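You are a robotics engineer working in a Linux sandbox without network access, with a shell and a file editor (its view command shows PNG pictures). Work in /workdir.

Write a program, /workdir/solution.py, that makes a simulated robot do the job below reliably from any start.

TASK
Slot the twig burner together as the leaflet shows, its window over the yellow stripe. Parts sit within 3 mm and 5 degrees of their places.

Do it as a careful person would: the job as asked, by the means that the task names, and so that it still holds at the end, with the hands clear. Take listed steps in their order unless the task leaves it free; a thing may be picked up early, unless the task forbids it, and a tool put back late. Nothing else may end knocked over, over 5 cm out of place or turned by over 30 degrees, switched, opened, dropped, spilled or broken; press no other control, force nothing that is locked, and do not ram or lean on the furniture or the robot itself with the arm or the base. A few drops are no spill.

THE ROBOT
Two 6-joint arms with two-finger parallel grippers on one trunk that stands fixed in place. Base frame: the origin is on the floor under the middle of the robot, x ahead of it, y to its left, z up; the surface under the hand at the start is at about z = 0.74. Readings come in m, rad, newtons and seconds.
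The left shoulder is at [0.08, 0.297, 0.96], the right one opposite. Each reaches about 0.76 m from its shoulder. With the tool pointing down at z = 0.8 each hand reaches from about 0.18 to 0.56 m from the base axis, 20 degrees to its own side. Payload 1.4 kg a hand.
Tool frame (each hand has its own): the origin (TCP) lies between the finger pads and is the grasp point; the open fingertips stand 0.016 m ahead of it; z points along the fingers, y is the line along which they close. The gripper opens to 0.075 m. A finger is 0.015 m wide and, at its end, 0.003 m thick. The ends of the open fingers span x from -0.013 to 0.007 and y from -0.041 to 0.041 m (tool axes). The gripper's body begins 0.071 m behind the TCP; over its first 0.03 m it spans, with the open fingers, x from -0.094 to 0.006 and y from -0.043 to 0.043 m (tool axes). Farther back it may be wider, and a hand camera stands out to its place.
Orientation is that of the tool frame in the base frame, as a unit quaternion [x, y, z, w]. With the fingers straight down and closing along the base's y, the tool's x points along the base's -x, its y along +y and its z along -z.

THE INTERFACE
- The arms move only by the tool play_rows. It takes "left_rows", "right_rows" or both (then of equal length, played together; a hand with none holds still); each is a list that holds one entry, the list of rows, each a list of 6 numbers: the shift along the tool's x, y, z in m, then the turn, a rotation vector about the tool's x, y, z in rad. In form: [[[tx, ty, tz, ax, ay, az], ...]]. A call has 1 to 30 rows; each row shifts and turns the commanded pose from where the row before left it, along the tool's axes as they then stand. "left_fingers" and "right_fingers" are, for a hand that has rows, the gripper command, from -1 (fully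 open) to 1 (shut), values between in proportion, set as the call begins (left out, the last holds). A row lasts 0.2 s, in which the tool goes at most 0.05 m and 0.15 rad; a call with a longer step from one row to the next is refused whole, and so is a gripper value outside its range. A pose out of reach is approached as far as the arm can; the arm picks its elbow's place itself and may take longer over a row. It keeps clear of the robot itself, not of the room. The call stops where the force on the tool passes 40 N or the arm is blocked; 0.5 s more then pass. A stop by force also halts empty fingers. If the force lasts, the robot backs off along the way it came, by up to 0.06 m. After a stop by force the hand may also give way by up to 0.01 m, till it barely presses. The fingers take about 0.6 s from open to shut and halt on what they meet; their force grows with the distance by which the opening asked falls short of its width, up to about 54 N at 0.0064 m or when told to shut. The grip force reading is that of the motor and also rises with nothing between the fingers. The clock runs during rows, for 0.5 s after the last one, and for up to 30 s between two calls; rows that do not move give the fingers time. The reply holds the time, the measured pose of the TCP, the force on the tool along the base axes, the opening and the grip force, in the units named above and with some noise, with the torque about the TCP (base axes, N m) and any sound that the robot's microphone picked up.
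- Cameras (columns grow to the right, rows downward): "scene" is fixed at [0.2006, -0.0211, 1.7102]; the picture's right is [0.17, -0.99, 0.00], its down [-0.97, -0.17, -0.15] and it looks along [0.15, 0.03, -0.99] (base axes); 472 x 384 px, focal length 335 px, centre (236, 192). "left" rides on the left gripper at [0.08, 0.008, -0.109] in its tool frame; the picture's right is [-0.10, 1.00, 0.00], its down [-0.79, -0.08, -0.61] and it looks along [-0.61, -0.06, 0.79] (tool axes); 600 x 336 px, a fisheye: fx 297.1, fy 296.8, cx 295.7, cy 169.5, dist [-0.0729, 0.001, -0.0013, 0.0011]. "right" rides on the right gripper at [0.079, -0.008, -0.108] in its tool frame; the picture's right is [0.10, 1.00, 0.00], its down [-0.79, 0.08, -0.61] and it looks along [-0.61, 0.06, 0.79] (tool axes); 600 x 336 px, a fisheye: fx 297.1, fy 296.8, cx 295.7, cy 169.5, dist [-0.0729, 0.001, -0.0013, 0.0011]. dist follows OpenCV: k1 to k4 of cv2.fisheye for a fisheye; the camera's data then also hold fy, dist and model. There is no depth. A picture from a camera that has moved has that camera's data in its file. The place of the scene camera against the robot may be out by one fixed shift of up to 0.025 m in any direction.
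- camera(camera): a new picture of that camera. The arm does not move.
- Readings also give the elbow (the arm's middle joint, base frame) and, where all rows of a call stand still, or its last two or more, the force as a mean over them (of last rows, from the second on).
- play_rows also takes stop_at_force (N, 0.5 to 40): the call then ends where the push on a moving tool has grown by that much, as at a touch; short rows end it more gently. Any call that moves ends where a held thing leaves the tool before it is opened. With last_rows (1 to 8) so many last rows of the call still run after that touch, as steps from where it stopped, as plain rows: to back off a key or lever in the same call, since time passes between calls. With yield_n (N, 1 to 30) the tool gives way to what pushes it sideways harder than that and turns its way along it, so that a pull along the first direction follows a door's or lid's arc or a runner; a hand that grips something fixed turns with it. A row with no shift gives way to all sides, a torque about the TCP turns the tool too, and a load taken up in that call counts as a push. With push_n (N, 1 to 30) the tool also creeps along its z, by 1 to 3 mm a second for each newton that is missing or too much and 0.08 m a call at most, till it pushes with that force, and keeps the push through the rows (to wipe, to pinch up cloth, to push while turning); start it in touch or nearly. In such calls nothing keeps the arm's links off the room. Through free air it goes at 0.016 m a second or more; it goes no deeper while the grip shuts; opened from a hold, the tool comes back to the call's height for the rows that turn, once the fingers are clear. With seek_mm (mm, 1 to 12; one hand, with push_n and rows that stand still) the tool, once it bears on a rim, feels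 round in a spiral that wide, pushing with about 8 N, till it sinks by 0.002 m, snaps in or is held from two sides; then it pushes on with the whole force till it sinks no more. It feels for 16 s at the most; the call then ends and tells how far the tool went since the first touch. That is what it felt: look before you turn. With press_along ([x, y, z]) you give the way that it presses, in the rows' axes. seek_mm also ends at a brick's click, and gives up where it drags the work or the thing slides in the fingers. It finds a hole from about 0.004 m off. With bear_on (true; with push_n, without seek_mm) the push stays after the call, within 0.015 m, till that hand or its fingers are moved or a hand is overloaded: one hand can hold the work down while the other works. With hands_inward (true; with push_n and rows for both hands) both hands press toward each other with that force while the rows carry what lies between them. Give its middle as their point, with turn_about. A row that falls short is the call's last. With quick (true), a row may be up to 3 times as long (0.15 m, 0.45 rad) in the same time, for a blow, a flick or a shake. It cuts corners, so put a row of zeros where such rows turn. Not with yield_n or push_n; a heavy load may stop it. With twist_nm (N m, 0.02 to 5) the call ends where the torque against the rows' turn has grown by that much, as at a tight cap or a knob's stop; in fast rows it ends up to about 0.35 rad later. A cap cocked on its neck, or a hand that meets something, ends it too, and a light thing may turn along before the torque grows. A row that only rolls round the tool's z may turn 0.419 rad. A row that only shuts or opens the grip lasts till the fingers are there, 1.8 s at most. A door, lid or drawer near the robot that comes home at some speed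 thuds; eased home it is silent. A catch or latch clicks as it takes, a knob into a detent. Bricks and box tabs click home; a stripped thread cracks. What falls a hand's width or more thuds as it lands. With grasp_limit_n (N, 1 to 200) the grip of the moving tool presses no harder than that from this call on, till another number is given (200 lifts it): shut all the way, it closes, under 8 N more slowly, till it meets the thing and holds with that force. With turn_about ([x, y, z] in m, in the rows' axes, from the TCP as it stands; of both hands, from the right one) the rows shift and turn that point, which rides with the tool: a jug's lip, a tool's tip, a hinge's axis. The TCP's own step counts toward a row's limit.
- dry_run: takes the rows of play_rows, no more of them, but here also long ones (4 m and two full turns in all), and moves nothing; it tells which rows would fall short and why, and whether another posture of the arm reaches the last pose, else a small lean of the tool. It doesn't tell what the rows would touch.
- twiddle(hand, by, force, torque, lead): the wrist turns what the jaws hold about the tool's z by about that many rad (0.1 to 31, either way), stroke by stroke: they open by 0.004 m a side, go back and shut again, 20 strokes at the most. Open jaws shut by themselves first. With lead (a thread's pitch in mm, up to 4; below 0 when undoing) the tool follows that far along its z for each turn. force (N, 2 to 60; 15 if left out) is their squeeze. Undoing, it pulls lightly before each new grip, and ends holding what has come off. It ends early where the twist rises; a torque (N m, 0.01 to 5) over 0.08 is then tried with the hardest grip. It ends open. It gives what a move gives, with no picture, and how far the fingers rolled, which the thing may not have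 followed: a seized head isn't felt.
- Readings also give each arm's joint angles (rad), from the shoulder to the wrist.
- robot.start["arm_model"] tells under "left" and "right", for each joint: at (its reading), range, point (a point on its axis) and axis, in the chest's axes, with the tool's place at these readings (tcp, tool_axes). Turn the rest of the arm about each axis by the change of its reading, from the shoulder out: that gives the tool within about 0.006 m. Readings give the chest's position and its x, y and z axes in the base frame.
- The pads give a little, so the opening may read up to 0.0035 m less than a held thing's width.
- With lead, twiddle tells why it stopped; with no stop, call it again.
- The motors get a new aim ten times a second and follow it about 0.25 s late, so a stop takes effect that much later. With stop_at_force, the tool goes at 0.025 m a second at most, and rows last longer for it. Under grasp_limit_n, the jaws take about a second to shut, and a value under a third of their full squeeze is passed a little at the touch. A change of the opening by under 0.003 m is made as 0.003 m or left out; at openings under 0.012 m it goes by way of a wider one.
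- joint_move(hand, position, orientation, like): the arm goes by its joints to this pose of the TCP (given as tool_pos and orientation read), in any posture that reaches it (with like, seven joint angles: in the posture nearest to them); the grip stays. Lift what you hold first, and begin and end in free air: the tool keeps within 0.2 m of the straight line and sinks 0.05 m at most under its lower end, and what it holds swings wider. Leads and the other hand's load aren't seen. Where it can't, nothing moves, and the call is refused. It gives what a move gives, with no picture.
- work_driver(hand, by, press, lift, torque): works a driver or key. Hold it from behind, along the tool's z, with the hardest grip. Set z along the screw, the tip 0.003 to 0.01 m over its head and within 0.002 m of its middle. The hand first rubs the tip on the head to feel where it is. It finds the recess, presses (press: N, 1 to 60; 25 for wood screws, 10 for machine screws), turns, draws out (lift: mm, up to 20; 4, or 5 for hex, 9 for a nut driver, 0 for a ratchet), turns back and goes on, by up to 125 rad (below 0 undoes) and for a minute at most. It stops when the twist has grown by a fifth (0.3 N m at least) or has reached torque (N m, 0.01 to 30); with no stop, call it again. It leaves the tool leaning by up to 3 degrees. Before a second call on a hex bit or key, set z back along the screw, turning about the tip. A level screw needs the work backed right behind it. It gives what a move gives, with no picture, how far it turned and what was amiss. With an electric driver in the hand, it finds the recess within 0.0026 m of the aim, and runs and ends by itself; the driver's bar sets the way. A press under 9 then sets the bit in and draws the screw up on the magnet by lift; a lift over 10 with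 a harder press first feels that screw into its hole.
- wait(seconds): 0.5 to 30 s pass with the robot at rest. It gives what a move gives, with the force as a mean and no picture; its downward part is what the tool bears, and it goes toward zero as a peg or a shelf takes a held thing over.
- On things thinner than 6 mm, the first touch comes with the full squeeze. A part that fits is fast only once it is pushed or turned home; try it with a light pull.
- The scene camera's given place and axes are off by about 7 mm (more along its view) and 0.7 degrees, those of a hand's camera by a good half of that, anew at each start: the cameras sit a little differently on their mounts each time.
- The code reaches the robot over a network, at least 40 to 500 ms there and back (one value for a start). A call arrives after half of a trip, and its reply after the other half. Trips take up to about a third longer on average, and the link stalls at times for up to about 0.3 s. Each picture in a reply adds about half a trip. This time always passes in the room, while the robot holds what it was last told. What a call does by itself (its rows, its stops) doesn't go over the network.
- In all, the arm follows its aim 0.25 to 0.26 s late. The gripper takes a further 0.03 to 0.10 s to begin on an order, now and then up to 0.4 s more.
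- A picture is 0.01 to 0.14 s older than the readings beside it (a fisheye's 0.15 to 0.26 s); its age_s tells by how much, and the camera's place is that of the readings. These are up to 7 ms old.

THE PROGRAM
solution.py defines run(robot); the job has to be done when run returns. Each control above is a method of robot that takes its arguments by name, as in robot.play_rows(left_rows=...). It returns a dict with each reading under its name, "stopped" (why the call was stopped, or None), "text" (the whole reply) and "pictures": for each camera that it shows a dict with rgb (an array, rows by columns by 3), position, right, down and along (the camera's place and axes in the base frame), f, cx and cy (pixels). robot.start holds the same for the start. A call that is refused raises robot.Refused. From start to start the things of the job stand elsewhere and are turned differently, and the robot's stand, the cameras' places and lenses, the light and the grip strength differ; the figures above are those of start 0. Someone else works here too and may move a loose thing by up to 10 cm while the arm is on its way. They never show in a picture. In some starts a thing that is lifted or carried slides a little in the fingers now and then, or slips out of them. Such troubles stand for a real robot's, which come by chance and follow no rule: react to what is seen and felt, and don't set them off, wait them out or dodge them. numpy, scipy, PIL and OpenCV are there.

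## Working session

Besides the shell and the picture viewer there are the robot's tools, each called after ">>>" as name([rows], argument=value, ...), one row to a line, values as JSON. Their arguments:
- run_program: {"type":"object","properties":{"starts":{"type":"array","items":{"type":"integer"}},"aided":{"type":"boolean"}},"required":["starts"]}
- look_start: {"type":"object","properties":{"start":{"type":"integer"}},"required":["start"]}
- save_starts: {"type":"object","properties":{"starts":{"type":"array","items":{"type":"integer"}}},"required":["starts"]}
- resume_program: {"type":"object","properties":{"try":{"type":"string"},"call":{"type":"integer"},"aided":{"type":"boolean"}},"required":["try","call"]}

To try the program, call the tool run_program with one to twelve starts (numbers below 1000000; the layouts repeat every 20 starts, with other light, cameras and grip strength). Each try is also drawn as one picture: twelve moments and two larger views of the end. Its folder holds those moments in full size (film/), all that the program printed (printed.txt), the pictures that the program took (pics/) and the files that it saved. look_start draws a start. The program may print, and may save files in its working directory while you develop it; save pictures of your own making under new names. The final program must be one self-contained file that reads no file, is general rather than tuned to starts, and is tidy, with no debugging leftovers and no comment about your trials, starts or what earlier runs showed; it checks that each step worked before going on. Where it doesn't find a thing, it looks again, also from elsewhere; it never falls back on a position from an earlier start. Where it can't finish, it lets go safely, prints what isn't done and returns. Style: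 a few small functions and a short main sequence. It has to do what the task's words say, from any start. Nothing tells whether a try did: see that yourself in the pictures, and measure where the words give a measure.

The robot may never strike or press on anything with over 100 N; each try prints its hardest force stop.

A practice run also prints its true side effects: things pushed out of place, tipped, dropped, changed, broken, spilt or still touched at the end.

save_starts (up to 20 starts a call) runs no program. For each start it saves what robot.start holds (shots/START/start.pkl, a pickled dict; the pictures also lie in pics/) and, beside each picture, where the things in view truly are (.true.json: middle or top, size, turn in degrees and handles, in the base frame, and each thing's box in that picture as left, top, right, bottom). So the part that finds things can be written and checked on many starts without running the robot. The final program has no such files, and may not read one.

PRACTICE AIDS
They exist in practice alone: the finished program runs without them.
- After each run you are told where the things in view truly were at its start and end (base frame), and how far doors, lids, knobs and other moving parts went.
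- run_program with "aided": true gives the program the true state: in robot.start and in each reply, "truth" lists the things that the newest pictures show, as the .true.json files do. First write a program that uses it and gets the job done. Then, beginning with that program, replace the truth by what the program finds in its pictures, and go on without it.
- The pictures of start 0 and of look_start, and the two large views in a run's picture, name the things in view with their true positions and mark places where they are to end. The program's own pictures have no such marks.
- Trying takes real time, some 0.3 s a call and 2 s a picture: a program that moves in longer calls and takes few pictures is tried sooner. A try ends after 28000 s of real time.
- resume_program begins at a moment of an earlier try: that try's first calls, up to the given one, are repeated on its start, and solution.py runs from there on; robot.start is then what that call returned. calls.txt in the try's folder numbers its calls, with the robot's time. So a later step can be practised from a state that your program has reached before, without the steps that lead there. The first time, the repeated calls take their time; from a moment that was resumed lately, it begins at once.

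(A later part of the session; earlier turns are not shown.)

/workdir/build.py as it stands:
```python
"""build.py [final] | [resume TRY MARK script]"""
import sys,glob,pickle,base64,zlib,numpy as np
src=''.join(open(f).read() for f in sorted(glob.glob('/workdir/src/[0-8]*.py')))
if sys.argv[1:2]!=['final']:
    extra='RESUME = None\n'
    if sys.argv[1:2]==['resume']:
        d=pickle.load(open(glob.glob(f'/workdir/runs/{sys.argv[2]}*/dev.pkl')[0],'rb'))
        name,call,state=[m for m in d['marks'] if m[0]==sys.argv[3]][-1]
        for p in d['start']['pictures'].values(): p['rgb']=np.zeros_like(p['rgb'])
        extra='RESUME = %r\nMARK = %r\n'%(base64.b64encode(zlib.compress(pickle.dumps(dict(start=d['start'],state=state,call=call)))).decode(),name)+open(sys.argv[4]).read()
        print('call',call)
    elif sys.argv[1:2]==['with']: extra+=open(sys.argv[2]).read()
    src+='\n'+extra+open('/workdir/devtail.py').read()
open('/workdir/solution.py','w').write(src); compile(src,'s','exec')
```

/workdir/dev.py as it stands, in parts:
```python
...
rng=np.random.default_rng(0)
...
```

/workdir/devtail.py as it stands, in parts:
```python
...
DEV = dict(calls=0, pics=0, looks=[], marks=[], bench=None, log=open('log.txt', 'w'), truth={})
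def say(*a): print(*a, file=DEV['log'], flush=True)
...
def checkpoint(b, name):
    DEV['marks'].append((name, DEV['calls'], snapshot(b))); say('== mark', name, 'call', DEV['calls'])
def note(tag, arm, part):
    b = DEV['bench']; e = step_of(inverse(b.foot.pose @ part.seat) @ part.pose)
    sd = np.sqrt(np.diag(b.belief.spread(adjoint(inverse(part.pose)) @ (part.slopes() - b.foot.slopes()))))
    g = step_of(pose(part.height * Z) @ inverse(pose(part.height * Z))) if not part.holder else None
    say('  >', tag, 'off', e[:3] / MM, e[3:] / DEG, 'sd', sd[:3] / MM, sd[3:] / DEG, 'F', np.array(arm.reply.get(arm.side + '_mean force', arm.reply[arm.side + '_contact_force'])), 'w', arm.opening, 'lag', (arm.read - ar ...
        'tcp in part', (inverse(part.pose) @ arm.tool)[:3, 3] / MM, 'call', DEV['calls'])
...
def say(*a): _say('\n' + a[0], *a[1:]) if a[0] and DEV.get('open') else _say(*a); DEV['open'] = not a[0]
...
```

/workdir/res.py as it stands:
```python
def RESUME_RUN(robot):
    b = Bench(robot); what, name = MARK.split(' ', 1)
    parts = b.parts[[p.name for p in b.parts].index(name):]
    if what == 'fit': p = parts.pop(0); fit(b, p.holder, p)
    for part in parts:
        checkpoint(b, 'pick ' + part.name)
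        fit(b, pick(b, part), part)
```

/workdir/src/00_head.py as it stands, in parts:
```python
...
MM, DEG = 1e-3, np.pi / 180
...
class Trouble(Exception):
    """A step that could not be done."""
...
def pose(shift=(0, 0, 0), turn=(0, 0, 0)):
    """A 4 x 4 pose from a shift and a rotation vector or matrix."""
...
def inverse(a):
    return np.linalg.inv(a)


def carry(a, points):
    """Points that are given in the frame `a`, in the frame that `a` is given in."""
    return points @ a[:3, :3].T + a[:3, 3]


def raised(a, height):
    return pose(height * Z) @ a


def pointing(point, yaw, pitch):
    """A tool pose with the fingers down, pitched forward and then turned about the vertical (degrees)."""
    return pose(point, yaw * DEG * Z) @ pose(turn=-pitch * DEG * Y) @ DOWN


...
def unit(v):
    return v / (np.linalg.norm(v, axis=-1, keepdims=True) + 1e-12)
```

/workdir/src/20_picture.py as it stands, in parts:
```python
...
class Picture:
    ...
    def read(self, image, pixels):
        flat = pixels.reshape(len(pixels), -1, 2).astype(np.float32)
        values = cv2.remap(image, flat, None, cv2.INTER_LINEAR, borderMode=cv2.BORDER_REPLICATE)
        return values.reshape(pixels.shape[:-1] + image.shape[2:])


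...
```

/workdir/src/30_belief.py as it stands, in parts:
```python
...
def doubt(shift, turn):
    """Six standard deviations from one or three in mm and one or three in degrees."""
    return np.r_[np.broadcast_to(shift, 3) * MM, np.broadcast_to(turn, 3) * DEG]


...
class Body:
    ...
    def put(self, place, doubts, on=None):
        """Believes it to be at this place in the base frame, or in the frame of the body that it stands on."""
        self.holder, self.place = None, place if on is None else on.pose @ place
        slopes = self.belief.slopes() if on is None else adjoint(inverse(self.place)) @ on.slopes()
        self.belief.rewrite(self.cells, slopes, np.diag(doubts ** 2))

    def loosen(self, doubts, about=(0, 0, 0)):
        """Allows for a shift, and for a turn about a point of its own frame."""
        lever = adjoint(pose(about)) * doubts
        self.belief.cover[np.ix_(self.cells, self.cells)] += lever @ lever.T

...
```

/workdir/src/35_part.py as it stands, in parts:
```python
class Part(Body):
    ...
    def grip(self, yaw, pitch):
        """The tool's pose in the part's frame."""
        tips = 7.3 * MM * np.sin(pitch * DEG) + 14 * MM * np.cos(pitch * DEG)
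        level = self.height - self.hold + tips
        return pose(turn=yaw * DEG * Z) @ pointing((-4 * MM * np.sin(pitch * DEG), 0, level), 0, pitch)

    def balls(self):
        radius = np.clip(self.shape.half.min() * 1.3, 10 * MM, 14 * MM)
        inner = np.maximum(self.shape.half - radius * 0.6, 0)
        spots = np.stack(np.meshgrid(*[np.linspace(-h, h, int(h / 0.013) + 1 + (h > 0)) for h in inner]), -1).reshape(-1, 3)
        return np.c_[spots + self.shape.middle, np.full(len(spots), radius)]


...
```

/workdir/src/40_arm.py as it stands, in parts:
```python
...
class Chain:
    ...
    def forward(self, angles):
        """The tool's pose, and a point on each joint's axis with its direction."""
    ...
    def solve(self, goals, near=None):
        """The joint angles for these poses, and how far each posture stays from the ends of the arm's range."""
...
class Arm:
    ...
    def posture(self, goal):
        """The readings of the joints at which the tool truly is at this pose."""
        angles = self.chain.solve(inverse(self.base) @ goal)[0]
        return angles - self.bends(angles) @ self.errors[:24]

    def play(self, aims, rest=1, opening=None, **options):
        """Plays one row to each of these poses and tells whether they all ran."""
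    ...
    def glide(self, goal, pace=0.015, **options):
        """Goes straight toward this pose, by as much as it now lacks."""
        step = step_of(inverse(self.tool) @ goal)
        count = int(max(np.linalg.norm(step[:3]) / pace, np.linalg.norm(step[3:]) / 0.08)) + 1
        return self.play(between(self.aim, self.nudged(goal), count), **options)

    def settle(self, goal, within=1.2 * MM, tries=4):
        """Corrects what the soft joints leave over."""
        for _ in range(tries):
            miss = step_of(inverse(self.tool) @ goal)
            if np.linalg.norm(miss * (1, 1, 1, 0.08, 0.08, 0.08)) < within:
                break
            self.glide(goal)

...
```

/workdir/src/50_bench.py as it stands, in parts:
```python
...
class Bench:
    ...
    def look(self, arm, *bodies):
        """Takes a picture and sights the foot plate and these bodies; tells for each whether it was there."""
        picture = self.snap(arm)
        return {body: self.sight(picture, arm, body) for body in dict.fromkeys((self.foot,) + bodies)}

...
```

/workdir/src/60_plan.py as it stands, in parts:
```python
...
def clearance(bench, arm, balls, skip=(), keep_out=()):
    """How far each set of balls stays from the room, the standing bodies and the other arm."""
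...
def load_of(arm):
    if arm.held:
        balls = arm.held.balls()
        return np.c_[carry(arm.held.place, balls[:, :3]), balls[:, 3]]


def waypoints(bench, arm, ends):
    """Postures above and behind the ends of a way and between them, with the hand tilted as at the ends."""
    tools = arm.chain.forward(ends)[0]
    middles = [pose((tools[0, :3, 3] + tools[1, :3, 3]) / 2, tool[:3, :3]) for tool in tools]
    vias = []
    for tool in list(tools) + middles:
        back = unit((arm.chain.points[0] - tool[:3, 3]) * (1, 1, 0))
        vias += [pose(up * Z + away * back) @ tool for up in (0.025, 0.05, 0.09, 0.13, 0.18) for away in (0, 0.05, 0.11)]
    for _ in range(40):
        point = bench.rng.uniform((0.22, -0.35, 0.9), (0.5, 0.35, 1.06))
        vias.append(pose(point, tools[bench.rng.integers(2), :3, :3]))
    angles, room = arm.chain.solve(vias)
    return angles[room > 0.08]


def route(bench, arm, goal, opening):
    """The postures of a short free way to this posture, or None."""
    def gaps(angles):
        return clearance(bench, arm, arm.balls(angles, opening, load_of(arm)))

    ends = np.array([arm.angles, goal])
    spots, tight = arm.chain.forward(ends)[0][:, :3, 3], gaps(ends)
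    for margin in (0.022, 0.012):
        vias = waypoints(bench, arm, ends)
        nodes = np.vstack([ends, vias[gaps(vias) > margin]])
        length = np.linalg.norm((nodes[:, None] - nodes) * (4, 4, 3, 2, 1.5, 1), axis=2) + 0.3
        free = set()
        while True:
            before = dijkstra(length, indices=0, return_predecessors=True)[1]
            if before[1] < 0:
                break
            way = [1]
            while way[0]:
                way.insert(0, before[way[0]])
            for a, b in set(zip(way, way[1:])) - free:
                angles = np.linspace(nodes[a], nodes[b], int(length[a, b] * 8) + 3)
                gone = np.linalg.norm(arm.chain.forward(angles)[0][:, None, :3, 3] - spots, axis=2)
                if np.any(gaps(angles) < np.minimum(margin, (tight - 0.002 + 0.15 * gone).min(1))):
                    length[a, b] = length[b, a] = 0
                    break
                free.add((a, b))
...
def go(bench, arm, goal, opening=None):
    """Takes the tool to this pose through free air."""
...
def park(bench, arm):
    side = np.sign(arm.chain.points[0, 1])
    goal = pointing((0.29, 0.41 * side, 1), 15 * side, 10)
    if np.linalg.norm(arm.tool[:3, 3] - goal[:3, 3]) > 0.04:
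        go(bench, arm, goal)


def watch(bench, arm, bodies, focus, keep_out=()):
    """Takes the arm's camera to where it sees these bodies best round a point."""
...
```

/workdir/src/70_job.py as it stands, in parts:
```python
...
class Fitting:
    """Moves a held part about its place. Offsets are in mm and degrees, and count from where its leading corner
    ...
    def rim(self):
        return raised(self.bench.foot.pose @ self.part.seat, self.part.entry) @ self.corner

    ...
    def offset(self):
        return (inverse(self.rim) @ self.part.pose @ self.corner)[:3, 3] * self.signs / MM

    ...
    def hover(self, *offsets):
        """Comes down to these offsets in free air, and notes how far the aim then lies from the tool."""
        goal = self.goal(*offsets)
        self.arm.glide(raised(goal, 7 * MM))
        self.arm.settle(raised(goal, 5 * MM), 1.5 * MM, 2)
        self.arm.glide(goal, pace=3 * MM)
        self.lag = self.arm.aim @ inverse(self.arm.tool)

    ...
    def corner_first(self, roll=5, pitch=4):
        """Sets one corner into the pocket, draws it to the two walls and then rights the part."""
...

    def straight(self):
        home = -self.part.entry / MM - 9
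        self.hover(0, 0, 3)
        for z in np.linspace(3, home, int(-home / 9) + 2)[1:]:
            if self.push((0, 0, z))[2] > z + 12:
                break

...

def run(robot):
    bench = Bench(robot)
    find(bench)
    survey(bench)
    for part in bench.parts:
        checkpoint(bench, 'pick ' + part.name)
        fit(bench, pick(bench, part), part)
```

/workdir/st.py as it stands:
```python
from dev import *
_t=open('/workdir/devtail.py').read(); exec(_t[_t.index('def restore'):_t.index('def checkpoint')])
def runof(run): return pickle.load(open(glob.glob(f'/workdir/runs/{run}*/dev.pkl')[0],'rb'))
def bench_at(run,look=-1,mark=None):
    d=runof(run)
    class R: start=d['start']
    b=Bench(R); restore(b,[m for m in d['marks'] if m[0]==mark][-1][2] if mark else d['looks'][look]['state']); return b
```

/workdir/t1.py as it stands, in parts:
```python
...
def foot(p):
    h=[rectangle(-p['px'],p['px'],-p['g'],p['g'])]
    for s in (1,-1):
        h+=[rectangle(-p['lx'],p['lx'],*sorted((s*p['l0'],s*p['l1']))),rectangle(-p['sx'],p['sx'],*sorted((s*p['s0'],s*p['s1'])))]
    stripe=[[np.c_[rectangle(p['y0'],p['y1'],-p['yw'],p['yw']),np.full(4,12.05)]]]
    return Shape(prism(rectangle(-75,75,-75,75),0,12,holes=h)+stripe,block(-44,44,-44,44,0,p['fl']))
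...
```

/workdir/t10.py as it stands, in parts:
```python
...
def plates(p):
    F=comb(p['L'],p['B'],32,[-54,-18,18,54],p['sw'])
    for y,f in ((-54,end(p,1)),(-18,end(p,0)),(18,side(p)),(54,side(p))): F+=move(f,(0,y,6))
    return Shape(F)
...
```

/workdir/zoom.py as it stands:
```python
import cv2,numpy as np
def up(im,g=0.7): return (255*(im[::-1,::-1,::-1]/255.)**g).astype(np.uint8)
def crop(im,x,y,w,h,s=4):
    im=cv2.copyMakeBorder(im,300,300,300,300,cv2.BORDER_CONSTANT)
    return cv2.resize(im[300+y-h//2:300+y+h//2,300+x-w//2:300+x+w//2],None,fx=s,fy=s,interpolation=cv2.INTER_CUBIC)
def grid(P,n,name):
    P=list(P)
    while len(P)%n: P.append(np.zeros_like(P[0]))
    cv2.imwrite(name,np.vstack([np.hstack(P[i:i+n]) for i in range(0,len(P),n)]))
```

```bash
cd /workdir && python3 - <<'E'
p='src/60_plan.py'; s=open(p).read()
a=s.index('def waypoints'); b=s.index('def go(')
s=s[:a]+'''def waypoints(bench, arm, ends):
    """Postures above and round the ends of a way and between them, with the hand tilted as at the ends or more."""
    tools = arm.chain.forward(ends)[0]
    middles = [pose((tools[0, :3, 3] + tools[1, :3, 3]) / 2, tool[:3, :3]) for tool in tools]
    anywhere = [pose(bench.rng.uniform((0.22, -0.35, 0.9), (0.5, 0.35, 1.08)), tool[:3, :3]) for tool in list(tools) * 20]
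    vias = []
    for tool in list(tools) + middles:
        back = unit((arm.chain.points[0] - tool[:3, 3]) * (1, 1, 0))
        side = np.cross(Z, back)
        for up, lean in ((0.025, 0), (0.05, 0), (0.09, 0), (0.13, 0), (0.18, 0), (0.06, 0.2), (0.1, 0.35), (0.15, 0.5)):
            for away in (0 * back, 0.05 * back, 0.11 * back, 0.07 * side, -0.07 * side):
                vias.append(pose(tool[:3, 3] + up * Z + away, lean * side) @ pose(turn=tool[:3, :3]))
    angles, room = arm.chain.solve(vias + anywhere)
    return angles[room > 0.08]


def route(bench, arm, goal, opening):
    """The postures of a short free way to this posture, or None."""
    def gaps(angles):
        return clearance(bench, arm, arm.balls(angles, opening, load_of(arm)))

    ends = np.array([arm.angles, goal])
    spots, tight = arm.chain.forward(ends)[0][:, :3, 3], gaps(ends)
    for margin in (0.022, 0.012):
        nodes = np.vstack([ends, waypoints(bench, arm, ends)])
        gap = np.r_[1, 1, gaps(nodes[2:])]
        nodes, gap = nodes[gap > margin], gap[gap > margin]
        length = np.linalg.norm((nodes[:, None] - nodes) * (4, 4, 3, 2, 1.5, 1), axis=2)
        cost = length + 0.3 + 10 * np.maximum(0.06 - gap, 0)
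        free = set()
        for _ in range(400):
            before = dijkstra(cost, indices=0, return_predecessors=True)[1]
            if before[1] < 0:
                break
            way = [1]
            while way[0]:
                way.insert(0, before[way[0]])
            for a, b in set(zip(way, way[1:])) - free:
                angles = np.linspace(nodes[a], nodes[b], int(length[a, b] * 8) + 5)
                gone = np.linalg.norm(arm.chain.forward(angles)[0][:, None, :3, 3] - spots, axis=2)
                if np.any(gaps(angles) < np.minimum(margin, (tight - 0.002 + 0.15 * gone).min(1))):
                    cost[a, b] = cost[b, a] = 0
                    cost[[a, b]] *= 1.03
                    break
                free.add((a, b))
            else:
                return nodes[way[1:]]


'''+s[b:]
open(p,'w').write(s)
E
cat > t18.py <<'E'
from st import *
b=bench_at('022'); arm=b.arms[0]; part=arm.held; F=Fitting(b,part)
goal=arm.posture(F.goal(0,20,25))
for k in range(3):
    t=time.time(); w=route(b,arm,goal,arm.opening); print(time.time()-t, None if w is None else np.c_[arm.chain.forward(w)[0][:,:3,3]*1e3,arm.chain.forward(w)[0][:,:3,2]])
E
python3 t18.py; python3 build.py resume 021 'pick right side plate' res.py
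```

```text
1.758176565170288 [[ 392.85  254.45 1047.32    0.23   -0.03   -0.97]
 [ 370.84  -40.09 1055.16    0.52   -0.34   -0.78]
 [ 370.84  -40.09  905.16    0.22   -0.01   -0.98]]
1.8332710266113281 [[ 392.85  254.45 1047.32    0.23   -0.03   -0.97]
 [ 370.84  -40.09 1055.16    0.52   -0.34   -0.78]
 [ 370.84  -40.09  905.16    0.22   -0.01   -0.98]]
1.9101448059082031 [[ 392.85  254.45 1047.32    0.23   -0.03   -0.97]
 [ 370.84  -40.09 1055.16    0.52   -0.34   -0.78]
 [ 370.84  -40.09  905.16    0.22   -0.01   -0.98]]
call 128
```

>>> resume_program(try="021_start4", call=128, aided=true)

```text
start 4: the program ran to its end; ended at 530 s after 188 calls; force stops 0; side effects: camp back is still touched; picture: runs/023_start4/film.png
truly, at the start (base frame, m): side plate middle [0.446, 0.246, 0.808], turned 0.0 degrees; side plate middle [0.446, 0.21, 0.808], turned 0.0 degrees; plain plate middle [0.446, 0.174, 0.801], turned 0.0 degrees; window plate middle [0.446, 0.138, 0.801], turned 0.0 degrees; fire grate middle [0.416, -0.316, 0.752], turned -107.0 degrees; firebrick liner middle [0.424, -0.113, 0.803], turned -70.0 degrees; firebrick liner middle [0.442, -0.162, 0.803], turned -70.0 degrees; flue top middle [0.267, -0.144, 0.75], turned 152.0 degrees; lower pot bar middle [0.298, 0.229, 0.762], turned 2.0 degrees; upper pot bar middle [0.299, 0.189, 0.762], turned 2.0 degrees; liner comb middle [0.433, -0.137, 0.752], turned -70.0 degrees; burner foot plate middle [0.375, 0.025, 0.746], turned -90.0 degrees; leaflet middle [0.646, -0.034, 0.873], turned -96.0 degrees; bar comb middle [0.299, 0.209, 0.749], turned -88.0 degrees; plate comb middle [0.446, 0.192, 0.756], turned -90.0 degrees; blanket middle [0.419, -0.477, 0.763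], its own corners [[0.283, -0.474, 0.741], [0.389, -0.522, 0.741], [0.487, -0.43, 0.745], [0.446, -0.562, 0.741]], 21% lying open
truly, at the end (base frame, m): side plate middle [0.375, -0.023, 0.807], turned 1.0 degrees; side plate middle [0.375, 0.079, 0.807], turned 0.0 degrees; plain plate middle [0.423, 0.023, 0.913], turned -90.0 degrees; window plate middle [0.446, 0.138, 0.801], turned 0.0 degrees; fire grate middle [0.375, 0.025, 0.756], turned -90.0 degrees; firebrick liner middle [0.375, 0.061, 0.801], turned -90.0 degrees; firebrick liner middle [0.375, -0.011, 0.801], turned -90.0 degrees; flue top middle [0.267, -0.144, 0.75], turned 152.0 degrees; liner comb middle [0.433, -0.137, 0.752], turned -70.0 degrees; burner foot plate middle [0.375, 0.025, 0.746], turned -90.0 degrees; leaflet middle [0.646, -0.034, 0.873], turned -96.0 degrees; plate comb middle [0.446, 0.192, 0.756], turned -90.0 degrees; bar comb middle [0.299, 0.209, 0.749], turned -88.0 degrees; blanket middle [0.419, -0.477, 0.763], its own corners [[0.283, -0.474, 0.741], [0.389, -0.522, 0.741], [0.487, -0.43, 0.745], [0.446, -0.562, 0.741]], 21% lying open
right side plate left (0, 15, np.float64(0.51), np.float64(0.061))
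left side plate left (0, 15, np.float64(0.65), np.float64(0.073))
plain plate left (0, 25, np.float64(0.27), np.float64(0.053))
<run_path>.Trouble: the plain plate does not go in
calls 316 pics 38 cpu 11
```

```bash
cd /workdir && ./lg 023
```

```text
== mark pick right side plate call 128
 > gripped off [71.5 270.4 0.7] [-0. 0.1 -0.3] F [0.4 -0.3 0.5] w 0.0025 lag [-0.3 0. 1.6] tcp in part [-1.2 -0.2 128.8] call 139
 > lifted off [67.9 272.2 45.5] [-0.2 1. -1.3] F [-3.5 0.1 -4.3] w 0.0025 lag [-7.1 0.1 -11.2] tcp in part [-1. 0.1 128.4] call 142
== mark fit right side plate call 146
 [-3. -3. -3.5 5. 4. ] [-4.1 -3.4 1.1]
 [-3. -3. -3.9 5. 4. 0. 6. ] [-3.5 -2.6 1. ]
 [-3. -3. -4.3 5. 4. 0. 12. ] [-3. -1.2 1. ]
 [-3. -3. -4.7 5. 4. 0. 18. ] [-2.2 0.3 0.7]
 [-3. -3. -5.1 5. 4. 0. 24. ] [-0.7 2.4 -3.5]
 [-3 0 -9 5 4 0 2] [-1.7 0.5 -4. ]
 [0. 0. -16.] [1.2 1.1 -6.4]
 > tried off [-0.6 -1.4 0.9] [-0.5 -0. 0.7] F [1.4 -0.5 2.5] w 0.0025 lag [-6.3 2. 2.7] tcp in part [-1.3 0.2 128.6] call 160
== mark release right side plate call 160
 top 1.2991173850295965
 top 0.6571339662578092
 > left off [0.1 0. 0.1] [-0.5 0.2 0.4] F [-0.2 0.4 -1. ] w 0.0146 lag [-3.3 -2. -5.3] tcp in part [0.8 -3.8 166.2] call 165
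== mark pick left side plate call 166
 > gripped off [70.7 138.1 0.7] [-0. 0.1 -0.1] F [0.3 0.3 0.3] w 0.0025 lag [-1. 0.1 0.7] tcp in part [-0.9 0.1 130.1] call 181
 > lifted off [70.3 136.4 44.9] [-0.9 0.5 -0.3] F [-0.2 -1.5 -3.3] w 0.0025 lag [-6.6 -1.4 -12.5] tcp in part [-1.2 -0.2 130.2] call 184
== mark fit left side plate call 188
 [-3. -3. -3.5 5. 4. ] [-4.2 -6. 0.6]
 [-3. -3. -3.9 5. 4. 0. 6. ] [-4.6 -5.5 0.6]
 [-3. -3. -4.3 5. 4. 0. 12. ] [-5. -4.3 0.6]
 [-3. -3. -4.7 5. 4. 0. 18. ] [-6.5 -1.4 0.4]
 [-3. -3. -5.1 5. 4. 0. 24. ] [-5.8 1.8 -2.8]
 [-3 0 -9 5 4 0 2] [-4.3 -2.1 -3.3]
 [0. 0. -16.] [0.4 -2.3 -6.8]
 > tried off [-0.3 -2. 0.9] [-0.3 0. -0.4] F [1.3 -0.8 3.7] w 0.0025 lag [-7.1 5.7 3.8] tcp in part [-0.8 0. 129.6] call 202
== mark release left side plate call 202
 top -0.5574268234865091
 > left off [0.2 -0.3 -0.4] [-3.7 0.2 -0.3] F [-0.5 0.7 -0.1] w 0.0146 lag [-1.9 0.2 -3.8] tcp in part [3.2 -16. 167.7] call 206
== mark pick plain plate call 207
 > gripped off [150.2 -23. -6.2] [0.1 0. -90.1] F [-0.8 0.1 0.1] w 0.0028 lag [-2.2 1. -1.9] tcp in part [-1.6 -0.3 110.8] call 222
 > lifted off [-153.3 20.5 37.8] [-0. 0.4 90.2] F [1.7 -0.9 -3. ] w 0.0028 lag [-10.1 1.7 -13.3] tcp in part [-1.4 -0. 110.8] call 225
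== mark fit plain plate call 229
 [0. 0. -5.7] [-0.3 -0.1 -2.1]
 [0. 0. -14.4] [-0.5 -0.4 -12.3]
 [0. 0. -23.1] [-0.8 -0.6 -22.8]
 [0. 0. -31.9] [-0.9 -0.9 -30.7]
 [0. 0. -40.6] [-1.7 -0.7 -39. ]
 [0. 0. -49.3] [-1.9 -1.3 -48.3]
 [0. 0. -58.] [-3.3 -0.8 -53.7]
 [0. 0. -66.7] [-3.8 -0.1 -54.1]
 > tried off [3.6 0.9 112.6] [0.4 -0.2 -0.1] F [-2.1 0.1 -2.9] w 0.0028 lag [-4.6 2.8 -10.2] tcp in part [-0.9 0.1 110.3] call 244
 [0. 0. -5.7] [1.3 -0.1 -5.9]
 [0. 0. -14.4] [1.1 0.2 -16.6]
 [0. 0. -23.1] [0.2 -0.1 -24.6]
 [0. 0. -31.9] [0.6 -0.6 -34. ]
 [0. 0. -40.6] [-0.4 0.1 -41.1]
 [0. 0. -49.3] [-0.6 -0.3 -48.9]
 [0. 0. -58.] [-1. -0.8 -54.4]
 [0. 0. -66.7] [-1. -0.1 -54.6]
 > tried off [1.5 1.1 111.9] [0.3 0.2 0.3] F [-1.5 -0.2 -3.4] w 0.0028 lag [-4.8 1.7 -9.8] tcp in part [-1.1 0.1 110.4] call 258
 [0. 0. -5.7] [0.6 -0.5 -7.6]
 [0. 0. -14.4] [0.3 -0.4 -17.2]
 [0. 0. -23.1] [-0. -0.4 -25.4]
 [0. 0. -31.9] [-0.2 -0.8 -33.3]
 [0. 0. -40.6] [-1.5 -1.1 -41.5]
 [0. 0. -49.3] [-1.7 -0.7 -48.6]
 [0. 0. -58.] [-3.1 -0.5 -54.1]
 [0. 0. -66.7] [-3.3 -0.1 -54.5]
 > tried off [3. 0.4 110.6] [0.4 -0.1 0.2] F [-1.5 0. -3.4] w 0.0028 lag [-5.9 0.3 -10.8] tcp in part [-1. 0.1 110.4] call 272
 [0. 0. -5.7] [0.6 -0.3 -7. ]
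 [0. 0. -14.4] [0.4 0.2 -17. ]
 [0. 0. -23.1] [0.2 -0.2 -25.5]
 [0. 0. -31.9] [0.1 -0.4 -33.3]
 [0. 0. -40.6] [-0.5 -0.4 -42.3]
 [0. 0. -49.3] [-1.3 -0.6 -49.5]
 [0. 0. -58.] [-3.1 -0.5 -53.6]
 [0. 0. -66.7] [-3.4 0.2 -54.2]
 > tried off [3.8 1.6 110.3] [0.3 -0.2 -0.1] F [0.2 0.2 -2.9] w 0.0028 lag [-4.4 -0.6 -10.3] tcp in part [-1.3 0.1 110.3] call 286
 [0. 0. -5.7] [0.7 -0.2 -10.4]
 [0. 0. -14.4] [0.7 -0.3 -21.7]
 [0. 0. -23.1] [0.3 -0.1 -30. ]
 [0. 0. -31.9] [0.3 -0.3 -37.1]
 [0. 0. -40.6] [0.1 -0.1 -46.1]
 [0. 0. -49.3] [-0.2 -0. -53.1]
 [0. 0. -58.] [-0.7 -0.3 -54.3]
 [0. 0. -66.7] [-2.5 0.3 -55.4]
 [0. 0. -75.4] [-5.5 1.1 -57.4]
 > tried off [2.2 1.3 102.1] [0.2 0.6 -0.1] F [-0.8 -0.1 -2.6] w 0.0028 lag [-5.5 -1.6 -11.8] tcp in part [-0.9 0.2 109.6] call 300
 [0. 0. -5.7] [-0.5 -0.1 -4.6]
 [0. 0. -14.4] [-0.8 0.4 -12.6]
 [0. 0. -23.1] [-1.7 -0.2 -23.1]
 [0. 0. -31.9] [-2.1 -0.6 -31.7]
 [0. 0. -40.6] [-2.1 -0.5 -40.6]
 [0. 0. -49.3] [-2.7 -0.5 -48.1]
 [0. 0. -58.] [-3.4 0.1 -55.6]
 [0. 0. -66.7] [-3.8 0.3 -55.9]
 [0. 0. -75.4] [-7.5 2.2 -58.2]
 > tried off [0.1 1.7 105.7] [0.9 2.2 -0. ] F [1.7 -1.2 -2. ] w 0.0028 lag [-5.2 -1.9 -13.1] tcp in part [-0.5 0.3 110.3] call 316
 File "solution.py", line 1119, in run
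 File "solution.py", line 1040, in RESUME_RUN
 File "solution.py", line 1009, in fit
<run_path>.Trouble: the plain plate does not go in
```

```bash
cd /workdir && grep '^look' runs/023*/log.txt | sed -n '17,28p' | cut -c1-260; python3 rect.py 023 'plain plate' 24 25 s=6; cp view/a.png view/b.png; python3 show.py 023 22 24 25 26 raw=1 s=1.3
```

```text
look 16 l | foot plate ok n51 q0.69 d0.8/0.1 | left side plate ok n59 q0.68 d0.3/0.3 
look 17 r | foot plate ok n149 q0.75 d0.1/0.0 | left side plate ok n130 q0.65 d1.0/0.4 
look 18 r | foot plate ok n149 q0.76 d0.0/0.0 | left side plate ok n131 q0.61 d0.4/3.2 
look 19 l | foot plate ok n37 q0.66 d0.3/0.0 | left side plate ok n92 q0.71 d0.6/0.6 
look 20 l | plate comb ok n93 q0.86 d0.8/0.1 | plain plate ok n112 q0.75 d0.4/0.1 
look 21 l | plate comb ok n114 q0.79 d0.9/0.1 | plain plate ok n52 q0.81 d0.1/0.1 
look 22 l | foot plate ok n16 q0.86 d0.5/0.1 | plate comb ok n131 q0.81 d0.1/0.0 | plain plate ok n69 q0.79 d0.0/0.0 
look 23 l | plain plate ok n56 q0.79 d0.3/0.3 
look 24 l | foot plate NO n19 q0.40 d0.0/0.0 | plain plate ok n56 q0.80 d0.0/0.0 
look 25 r | foot plate ok n54 q0.73 d0.9/0.1 | plain plate ok n128 q0.73 d2.2/0.6 | left liner ok n17 q0.82 d0.0/0.0 | right side plate ok n151 q0.74 d0.8/0.1 | left side plate ok n84 q0.72 d0.3/0.1 
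look 26 l | foot plate ok n16 q0.66 d1.5/0.2 | plain plate ok n55 q0.79 d0.1/0.1 
look 27 r | foot plate ok n55 q0.71 d0.1/0.0 | plain plate ok n135 q0.75 d0.4/0.1 
24 0.7860699550743832
25 0.7426304830403899
```

View /workdir/view/a.png

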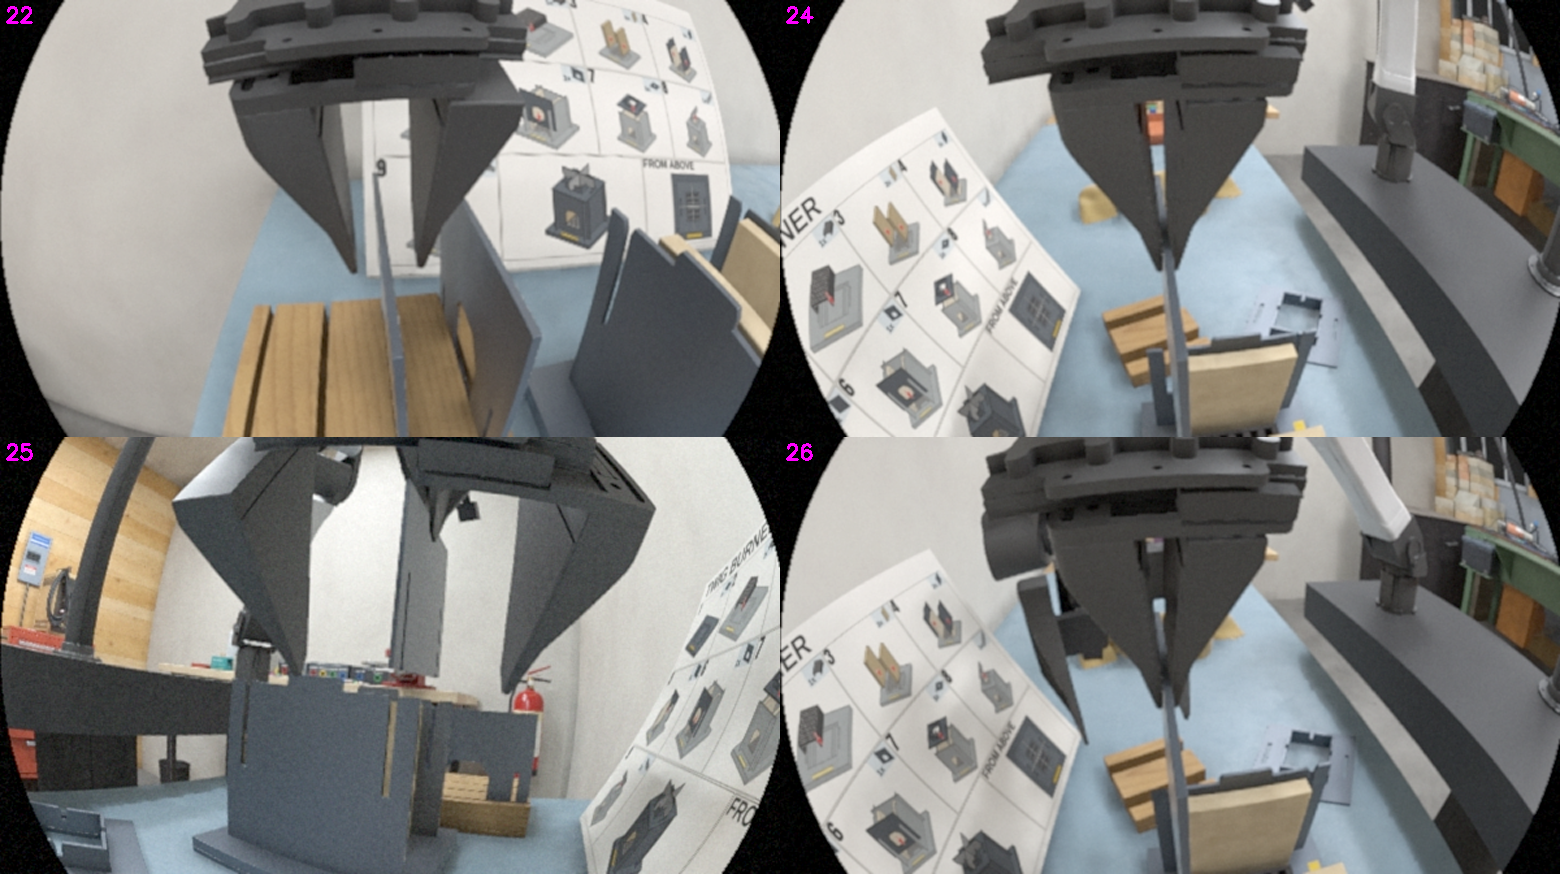

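```bash
cd /workdir && python3 - <<'E'
p='src/70_job.py'; s=open(p).read()
a=s.index('    def straight(self):'); b=s.index('def run(robot)')
s=s[:a]+'''    def lower(self, x, z, pitch=0):
        """Steers down to this height, and tells whether it got there."""
        for level in np.linspace(self.offset[2], z, int(abs(self.offset[2] - z) / 12) + 2)[1:]:
            self.arm.glide(self.goal(x, 0, level, 0, pitch), pace=4 * MM)
            say('     lower', np.array([x, level, pitch]), self.offset)
            if self.offset[2] > level + 7:
                return False
        return True

    def steer(self, *offsets):
        self.arm.settle(self.goal(*offsets), 1 * MM)
        say('     steer', np.array(offsets), self.offset)

    def straight(self):
        self.hover(0, 0, 4)
        self.steer(0, 0, 3)
        self.lower(0, -self.part.entry / MM - 6)

    def interlock(self, sides):
        """Slides an end plate down the slits of the side plates. These may lean, so it is tilted to catch the
        one that leans out more, and draws that one along until it is over the other."""
        back = inverse(self.bench.foot.pose @ self.part.seat)
        spots = [carry(back @ side.pose, (x * MM, 0, 62 * MM)) for side in sides for x in (-48, 48)]
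        near, far = sorted((spot[0] / MM for spot in spots if abs(spot[1]) < 0.02), key=abs)
        self.signs[0] = np.sign(far)
        self.corner = pose((48 * MM * self.signs[0], 0, 0))
        first, second = abs(far) - 48, max(48 - abs(near), -4.5)
        say('     leans', near, far)
        self.hover(first, 0, 5, 0, 6)
        self.steer(first, 0, 4, 0, 6)
        if not self.lower(first, -49, 6):
            return
        self.steer(first, 0, -50, 0, 6)
        self.lower(first, -62, 6)
        if self.offset[2] < -58:
            self.steer(second, 0, -61, 0, 6)
            self.lower(second, -65)
            self.lower(0, -116)

    def relax(self):
        """Takes the strain out of the arm, so that the hand does not spring away as it lets go."""
        self.arm.play([self.arm.read])


def fit(bench, arm, part):
    other, fitting = bench.other(arm), Fitting(bench, part)
    go(bench, arm, fitting.goal(0, 20 * (part.corner.any() and part.comb is not None), 25))
    bench.look(arm, part)
    tools = [fitting.goal(0, 0, z) for z in (-part.entry / MM, -part.entry / MM / 2, 35)] + [fitting.goal(0, 0, 0, 6, 5)]
    below = [arm.balls(arm.posture(tool), 0.03, load_of(arm)) for tool in tools]
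    sides = bench.parts[3:5] if part in bench.parts[5:7] else []
    watch(bench, other, [part, bench.foot] + sides, fitting.rim[:3, 3], below)
    done = [body for body in bench.parts if body.done]
    checkpoint(bench, 'fit ' + part.name)
    for attempt in range(6):
        for side in sides:
            side.loosen(doubt(0.2, (0.5 if bench.parts[5].done else 2.5, 0, 0.3)))
        bench.look(other, part, *done)
        bench.look(arm, part, *sides)
        fitting.interlock(sides) if sides else fitting.corner_first() if part.corner.any() else fitting.straight()
        part.loosen(doubt(0.7, 1), part.height * Z)
        if fitting.offset[2] > 3 - part.entry / MM:
            arm.glide(raised(arm.tool, (22 - fitting.offset[2]) * MM), pace=8 * MM)
        bench.look(arm, part)
        bench.look(other, part)
        note('tried', arm, part)
        if fitting.offset[2] < 2 - part.entry / MM:
            break
    else:
        raise Trouble(f'the {part.name} does not go in')
    checkpoint(bench, 'release ' + part.name)
    fitting.relax()
    arm.grip(min(part.span + 0.016, 0.075))
    arm.held = None
    part.put(part.seat, doubt(0.5, (3 if 'side' in part.name else 0.5, 0.4, 0.4)), bench.foot)
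    arm.glide(raised(arm.tool, 0.045))
    bench.look(other, part)
    bench.look(arm, part)
    note('left', arm, part)
    part.done = True
    park(bench, other)


'''+s[b:]
open(p,'w').write(s)
E
cat > res2.py <<'E'
_fit = fit
def fit(bench, arm, part):
    if part.name in ('window plate', 'lower pot bar', 'upper pot bar'):
        other = bench.other(arm); F = Fitting(bench, part)
        go(bench, arm, F.goal(0, 0, 30)); bench.look(arm, part)
        c = carry(part.pose, 0.02 * Z); n = part.pose[:3, 1]; tools = []
        for yaw in range(-165, 181, 15):
            for pitch in range(0, 75, 10):
                for dist, tilt in ((0.15, 18), (0.18, 18), (0.2, 22), (0.24, 24)):
                    tools.append(pointing(c, yaw, pitch) @ pose(-(other.mount[:3, 3] + dist * np.array([-np.sin(tilt * DEG), 0, np.cos(tilt * DEG)]))))
        tools = np.array(tools); ang, room = other.chain.solve(tools); tools, ang = tools[room > .1], ang[room > .1]
        tools = tools[clearance(bench, other, other.balls(ang, .075), keep_out=[arm.balls(arm.angles, .01, load_of(arm))]) > .02]
        d = (tools @ other.mount)[:, :3, 3] - c; k = 0
        for t in tools[np.argsort(-np.abs(d @ n) / np.linalg.norm(d, axis=1) ** 3)][[0, 1, 3, 5, 7, 9]]:
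            try: go(bench, other, t, .075); bench.look(other, part); say('face-on look', len(DEV['looks']) - 1); k += 1
            except Trouble: pass
            if k == 3: break
        park(bench, other)
    _fit(bench, arm, part)
E
cat res.py >> res2.py; python3 build.py resume 023 'pick plain plate' res2.py
```

```text
call 207
```

>>> resume_program(try="023_start4", call=207, aided=true)

```text
start 4: the program ran to its end; ended at 842 s after 332 calls; force stops 0; side effects: camp over is still touched; picture: runs/024_start4/film.png
truly, at the start (base frame, m): side plate middle [0.446, 0.246, 0.808], turned 0.0 degrees; side plate middle [0.446, 0.21, 0.808], turned 0.0 degrees; plain plate middle [0.446, 0.174, 0.801], turned 0.0 degrees; window plate middle [0.446, 0.138, 0.801], turned 0.0 degrees; fire grate middle [0.416, -0.316, 0.752], turned -107.0 degrees; firebrick liner middle [0.424, -0.113, 0.803], turned -70.0 degrees; firebrick liner middle [0.442, -0.162, 0.803], turned -70.0 degrees; flue top middle [0.267, -0.144, 0.75], turned 152.0 degrees; lower pot bar middle [0.298, 0.229, 0.762], turned 2.0 degrees; upper pot bar middle [0.299, 0.189, 0.762], turned 2.0 degrees; liner comb middle [0.433, -0.137, 0.752], turned -70.0 degrees; burner foot plate middle [0.375, 0.025, 0.746], turned -90.0 degrees; leaflet middle [0.646, -0.034, 0.873], turned -96.0 degrees; bar comb middle [0.299, 0.209, 0.749], turned -88.0 degrees; plate comb middle [0.446, 0.192, 0.756], turned -90.0 degrees; blanket middle [0.419, -0.477, 0.763], its own corners [[0.283, -0.474, 0.741], [0.389, -0.522, 0.741], [0.487, -0.43, 0.745], [0.446, -0.562, 0.741]], 21% lying open
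truly, at the end (base frame, m): side plate middle [0.375, -0.023, 0.807], turned 0.0 degrees; side plate middle [0.375, 0.073, 0.807], turned 0.0 degrees; plain plate middle [0.423, 0.026, 0.807], turned -90.0 degrees; window plate middle [0.327, 0.025, 0.807], turned -90.0 degrees; fire grate middle [0.375, 0.025, 0.756], turned -90.0 degrees; firebrick liner middle [0.375, 0.061, 0.801], turned -90.0 degrees; firebrick liner middle [0.375, -0.011, 0.801], turned -90.0 degrees; flue top middle [0.375, 0.026, 0.872], turned 90.0 degrees; lower pot bar middle [0.375, 0.026, 0.884], turned 0.0 degrees; upper pot bar middle [0.375, 0.024, 0.93], turned -90.0 degrees; burner foot plate middle [0.375, 0.025, 0.746], turned -90.0 degrees; liner comb middle [0.433, -0.137, 0.752], turned -70.0 degrees; plate comb middle [0.446, 0.193, 0.756], turned -90.0 degrees; bar comb middle [0.299, 0.21, 0.749], turned -89.0 degrees; leaflet middle [0.646, -0.034, 0.873], turned -96.0 degrees
plain plate left (0, 25, np.float64(0.27), np.float64(0.053))
window plate left (0, 15, np.float64(0.31), np.float64(0.045))
flue top right (180, 10, np.float64(0.34), np.float64(0.021))
lower pot bar left (0, 5, np.float64(0.28), np.float64(0.026))
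upper pot bar left (0, 10, np.float64(0.28), np.float64(0.015))
<run_path>.Trouble: the upper pot bar does not go in
calls 539 pics 93 cpu 16
```

```bash
cd /workdir && ./lg 024
```

```text
== mark pick plain plate call 207
 > gripped off [150.1 -23.1 -6.2] [0. 0. -90.1] F [-0.1 -0.2 -0. ] w 0.0028 lag [-1.3 1.6 -2.3] tcp in part [-2.3 -0.2 110.2] call 224
 > lifted off [-152. 21.8 37.1] [0.3 0.3 90.1] F [0.3 0.4 -3.7] w 0.0028 lag [-10.1 1.2 -12.5] tcp in part [-2.1 -0. 110.4] call 227
== mark fit plain plate call 230
 leans 48.40109906710039 -51.12810783469223
 steer [3.1 0. 4. 0. 6. ] [3.2 0.4 3.3]
 lower [3.1 -7.2 6. ] [2.9 -0.5 -6.1]
 lower [3.1 -17.6 6. ] [2.1 -1. -16.9]
 lower [3.1 -28.1 6. ] [2.4 -0.8 -27.6]
 lower [3.1 -38.5 6. ] [2.4 -0.3 -33.4]
 lower [3.1 -49. 6. ] [2.5 0. -50.5]
 steer [3.1 0. -50. 0. 6. ] [3.1 0.1 -50.7]
 lower [3.1 -62. 6. ] [3. -0.6 -58.4]
 steer [-0.4 0. -61. 0. 6. ] [-0.7 -0.4 -63.9]
 lower [-0.4 -65. 0. ] [-2.3 0.7 -59.8]
 lower [0. -71.1 0. ] [-1. 0.4 -69.1]
 lower [0. -82.3 0. ] [-1.5 0. -81.2]
 lower [0. -93.5 0. ] [-1. 0.1 -92.8]
 lower [0. -104.8 0. ] [-1.3 0.4 -103.4]
 lower [0. -116. 0.] [-1.4 0.2 -110.2]
 > tried off [1.1 0.6 0.1] [0.1 0. 0.1] F [-0.6 0.6 0.7] w 0.0028 lag [-5.7 4.3 1.3] tcp in part [-2.4 0.1 110.6] call 257
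== mark release plain plate call 257
 > left off [0. 0.2 0. ] [-0.1 0.1 -0. ] F [-0.3 0.3 -0.4] w 0.0188 lag [-2.3 -0.2 -3.6] tcp in part [-2.2 0.2 151.9] call 262
== mark pick window plate call 263
 > gripped off [114.1 -118.5 -6.2] [0. 0. -90.1] F [0.8 -0.2 1.1] w 0.0028 lag [-1.6 -0.1 3.3] tcp in part [-1. -0.4 109.4] call 275
 > lifted off [-116.6 118.7 39. ] [0.5 0.1 90.3] F [0.4 0. -2.3] w 0.0028 lag [-6.6 0.1 -9.9] tcp in part [-0.8 -0.2 109.3] call 278
face-on look 16
face-on look 17
face-on look 18
== mark fit window plate call 290
 leans 48.05346681423003 -49.85231837603433
 steer [1.9 0. 4. 0. 6. ] [0.2 -0.7 4.7]
 lower [1.9 -6. 6. ] [2.1 1.2 -5. ]
 lower [1.9 -16.8 6. ] [2. 0.6 -13.2]
 lower [1.9 -27.5 6. ] [1.7 0.1 -28.4]
 lower [1.9 -38.3 6. ] [1.7 0.4 -38.2]
 lower [1.9 -49. 6. ] [1.8 0.3 -48.9]
 steer [1.9 0. -50. 0. 6. ] [1.7 0.8 -49.6]
 lower [1.9 -55.8 6. ] [1.7 0.2 -56.9]
 lower [1.9 -62. 6. ] [1.4 0.1 -60.4]
 steer [-0.1 0. -61. 0. 6. ] [0.4 0.4 -61.4]
 lower [-0.1 -65. 0. ] [-0.4 0.6 -63.9]
 lower [0. -74.3 0. ] [-0.8 0.2 -74.9]
 lower [0. -84.7 0. ] [-1. -0.1 -82.4]
 lower [0. -95.2 0. ] [-0.4 -0. -95. ]
 lower [0. -105.6 0. ] [-0.5 -0.1 -105.2]
 lower [0. -116. 0.] [-0.8 -0. -109.8]
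 > tried off [1.3 0.5 0.4] [0. -0.3 -0. ] F [-0.7 1.1 2.6] w 0.0028 lag [-4.6 5.2 3.1] tcp in part [-0.6 0. 108.9] call 319
== mark release window plate call 319
 > left off [0.3 0.5 0.1] [-0.1 0. 0.1] F [-1.3 -0.5 0.1] w 0.0188 lag [-2. 0.3 -3.2] tcp in part [-1. 0.1 150.9] call 324
== mark pick flue top call 325
 > gripped off [-108.1 -168.6 -122. ] [-0. 0.1 -118. ] F [-1. 0.3 0.1] w 0.0557 lag [-0.3 1.1 1.8] tcp in part [0.6 0.1 22.6] call 339
 > lifted off [108.6 168.4 -90.6] [-0.1 -0.9 61.8] F [1.7 0.9 -4.5] w 0.0557 lag [-4.8 -2.4 -4.6] tcp in part [1. -0. 22.7] call 342
== mark fit flue top call 345
 steer [0 0 3] [-0.3 0.1 2.9]
 lower [0. -5.1 0. ] [-0.6 -0.8 0.1]
 lower [0. -13. 0.] [-0.3 -2.8 -1.7]
 > tried off [1. 0.2 17.1] [-0.7 -0. 0.1] F [0.2 0.1 -3.7] w 0.0557 lag [-4. -1.4 -6.2] tcp in part [0.7 -0.1 22.5] call 359
 steer [0 0 3] [0.1 -0.6 3. ]
 lower [0. -5. 0.] [0.1 -0.3 0.5]
 lower [0. -13. 0.] [-0.2 0.5 0.6]
 > tried off [-1.3 1.3 11.2] [-0.6 0.2 -0.2] F [2.3 2.9 -3.3] w 0.0557 lag [-3. -2.9 -12. ] tcp in part [0.7 -0.1 22.5] call 373
 steer [0 0 3] [0.2 0.4 3.3]
 lower [0. -4.8 0. ] [-0. 0.1 -5. ]
 lower [0. -13. 0.] [-0.8 -1.8 -6.2]
 > tried off [-0.6 -2.1 0.5] [-0.3 0.1 0.3] F [1.7 2.3 0.3] w 0.0557 lag [-2.6 -1.3 -4. ] tcp in part [0.7 -0.1 22.5] call 382
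== mark release flue top call 382
 > left off [-0.4 -0.9 -0.2] [0. 0.1 0.1] F [-0.7 0.6 -0.9] w 0.0717 lag [-0. 0.4 -1.8] tcp in part [2. -0.7 66. ] call 387
== mark pick lower pot bar call 388
 > gripped off [-76.5 204.2 -123.1] [0. 0. 1.4] F [-0.3 0. 0.1] w 0.0025 lag [-2. -1.1 -1.2] tcp in part [-1.6 0.3 33.6] call 403
 > lifted off [-78.5 204.9 -93.9] [-0.2 0.2 1.2] F [0.1 -0.1 -1.5] w 0.0025 lag [-4. -1.7 -1.9] tcp in part [-1.1 -0. 33.6] call 405
face-on look 50
face-on look 51
face-on look 52
== mark fit lower pot bar call 417
 steer [0 0 3] [0.1 -0.9 3.1]
 lower [0. -8. 0.] [-1.3 -0.2 -6.4]
 lower [0. -19. 0.] [-0.6 -0.1 -13.8]
 > tried off [1.4 0.2 -0.4] [-0. -0.2 0.3] F [1.4 -0.8 3.3] w 0.0025 lag [-1.9 -0.7 6.8] tcp in part [-1.3 -0.1 33.6] call 427
== mark release lower pot bar call 427
 > left off [-0.1 0.1 -0.1] [-0. 0. 0.1] F [-0.8 0.6 -0.5] w 0.0193 lag [-1.7 -1. -0.9] tcp in part [-0.3 -0.5 77.1] call 432
== mark pick upper pot bar call 433
 > gripped off [164.2 75.4 -123.2] [-0.3 0.4 -88.6] F [0. -0. -0.1] w 0.0025 lag [-2.3 -0.7 1.1] tcp in part [-0.3 0.4 33.7] call 447
 > lifted off [-166. -77.1 -94.9] [-1. -0.5 91.2] F [-0. 0. -1.6] w 0.0025 lag [-4.6 -0.3 -0.6] tcp in part [-0.4 0. 33.7] call 449
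face-on look 65
face-on look 66
face-on look 67
== mark fit upper pot bar call 461
 steer [0 0 3] [0.3 0.3 2.3]
 lower [0. -8. 0.] [-0.6 0.1 -5.2]
 lower [0. -18.3 0. ] [-0.6 0. -16. ]
 lower [0. -28.7 0. ] [-0.2 0.3 -18.7]
 > tried off [-0.3 0.1 41.2] [-0.2 0.2 0.2] F [-1.1 1.6 -1.3] w 0.0025 lag [-3.7 -0.9 -0. ] tcp in part [-0.1 -0.1 33.9] call 474
 steer [0 0 3] [0.8 1. 2.3]
 lower [0. -8.1 0. ] [-0.1 0.1 -3.7]
 lower [0. -18.4 0. ] [-0.6 -0.2 -17.2]
 lower [0. -28.7 0. ] [-0.9 -0.5 -18.7]
 > tried off [1. 1.2 44. ] [0.5 -0.2 0.1] F [-0.9 1.2 -0.9] w 0.0025 lag [-3.5 -0.5 0.5] tcp in part [-0.2 -0.2 33.9] call 488
 steer [0 0 3] [0.5 -0.3 3.7]
 lower [0. -7. 0.] [-0.5 -1.1 -1.2]
 lower [0. -17.6 0. ] [0.9 0.9 -18.1]
 lower [0. -28.3 0. ] [0.9 0.8 -18.6]
 > tried off [0.5 0.8 42.9] [-0.1 0.2 -0.1] F [-0.3 1.6 -0.8] w 0.0025 lag [-3.6 -0.2 0.8] tcp in part [-0.1 -0.2 33.8] call 504
 steer [0 0 3] [-0.4 0.4 3.8]
 lower [0. -6.9 0. ] [0.2 0.8 -8.2]
 lower [0. -17.6 0. ] [-0.6 -0.6 -17. ]
 lower [0. -28.3 0. ] [-0.6 -0.6 -18.3]
 > tried off [1. 1.6 47.9] [0.3 -0.3 -0.1] F [-1.2 0.1 -0.2] w 0.0025 lag [-2.5 -0.8 2.4] tcp in part [-0. -0.2 33.7] call 515
 steer [0 0 3] [0.4 0.3 3.2]
 lower [0. -7.3 0. ] [-0.9 0.1 -9.5]
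 lower [0. -17.9 0. ] [-0.3 0.6 -17.8]
 lower [0. -28.4 0. ] [-0.4 0.2 -18.3]
 > tried off [1.8 1.4 44.6] [0.5 -0.3 -0.2] F [-0.3 0.3 -1.1] w 0.0025 lag [-3.3 -1.7 1.6] tcp in part [0. -0.2 33.7] call 527
 steer [0 0 3] [0. 0.6 3.4]
 lower [0. -7.2 0. ] [-0.3 0.2 -9.2]
 lower [0. -17.8 0. ] [-0.3 0.2 -17.7]
 lower [0. -28.4 0. ] [0. -0.1 -18.4]
 > tried off [0.4 0.6 44.1] [-0.2 -0.1 0.1] F [0. 0.3 -0.4] w 0.0025 lag [-4.3 -2. -0.1] tcp in part [0.1 -0.2 33.5] call 539
 File "solution.py", line 1168, in run
 File "solution.py", line 1089, in RESUME_RUN
 File "solution.py", line 1082, in fit
 File "solution.py", line 1040, in fit
<run_path>.Trouble: the upper pot bar does not go in
```

```bash
cd /workdir && python3 rect.py 024 'upper pot bar' 65 66 s=7 box=-62,62,-16,42; cp view/a.png view/b.png; python3 rect.py 024 'lower pot bar' 50 51 s=7 box=-62,62,-16,42; cp view/a.png view/c.png;  python3 rect.py 024 'window plate' 16 17 s=6.4; python3 - <<'E'
import cv2,numpy as np
a,b,c=[cv2.imread(f'/workdir/view/{n}.png') for n in 'abc']
w=max(x.shape[1] for x in (a,b,c)); cv2.imwrite('/workdir/view/a.png',np.vstack([cv2.copyMakeBorder(x,0,0,0,w-x.shape[1],0) for x in (b,c,a)]))
E
```

```text
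65 0.7475306818990012
66 0.7075501705541749
50 0.6890495601377141
51 0.657571648414224
16 0.6879263973735057
17 0.6587961595854572
```

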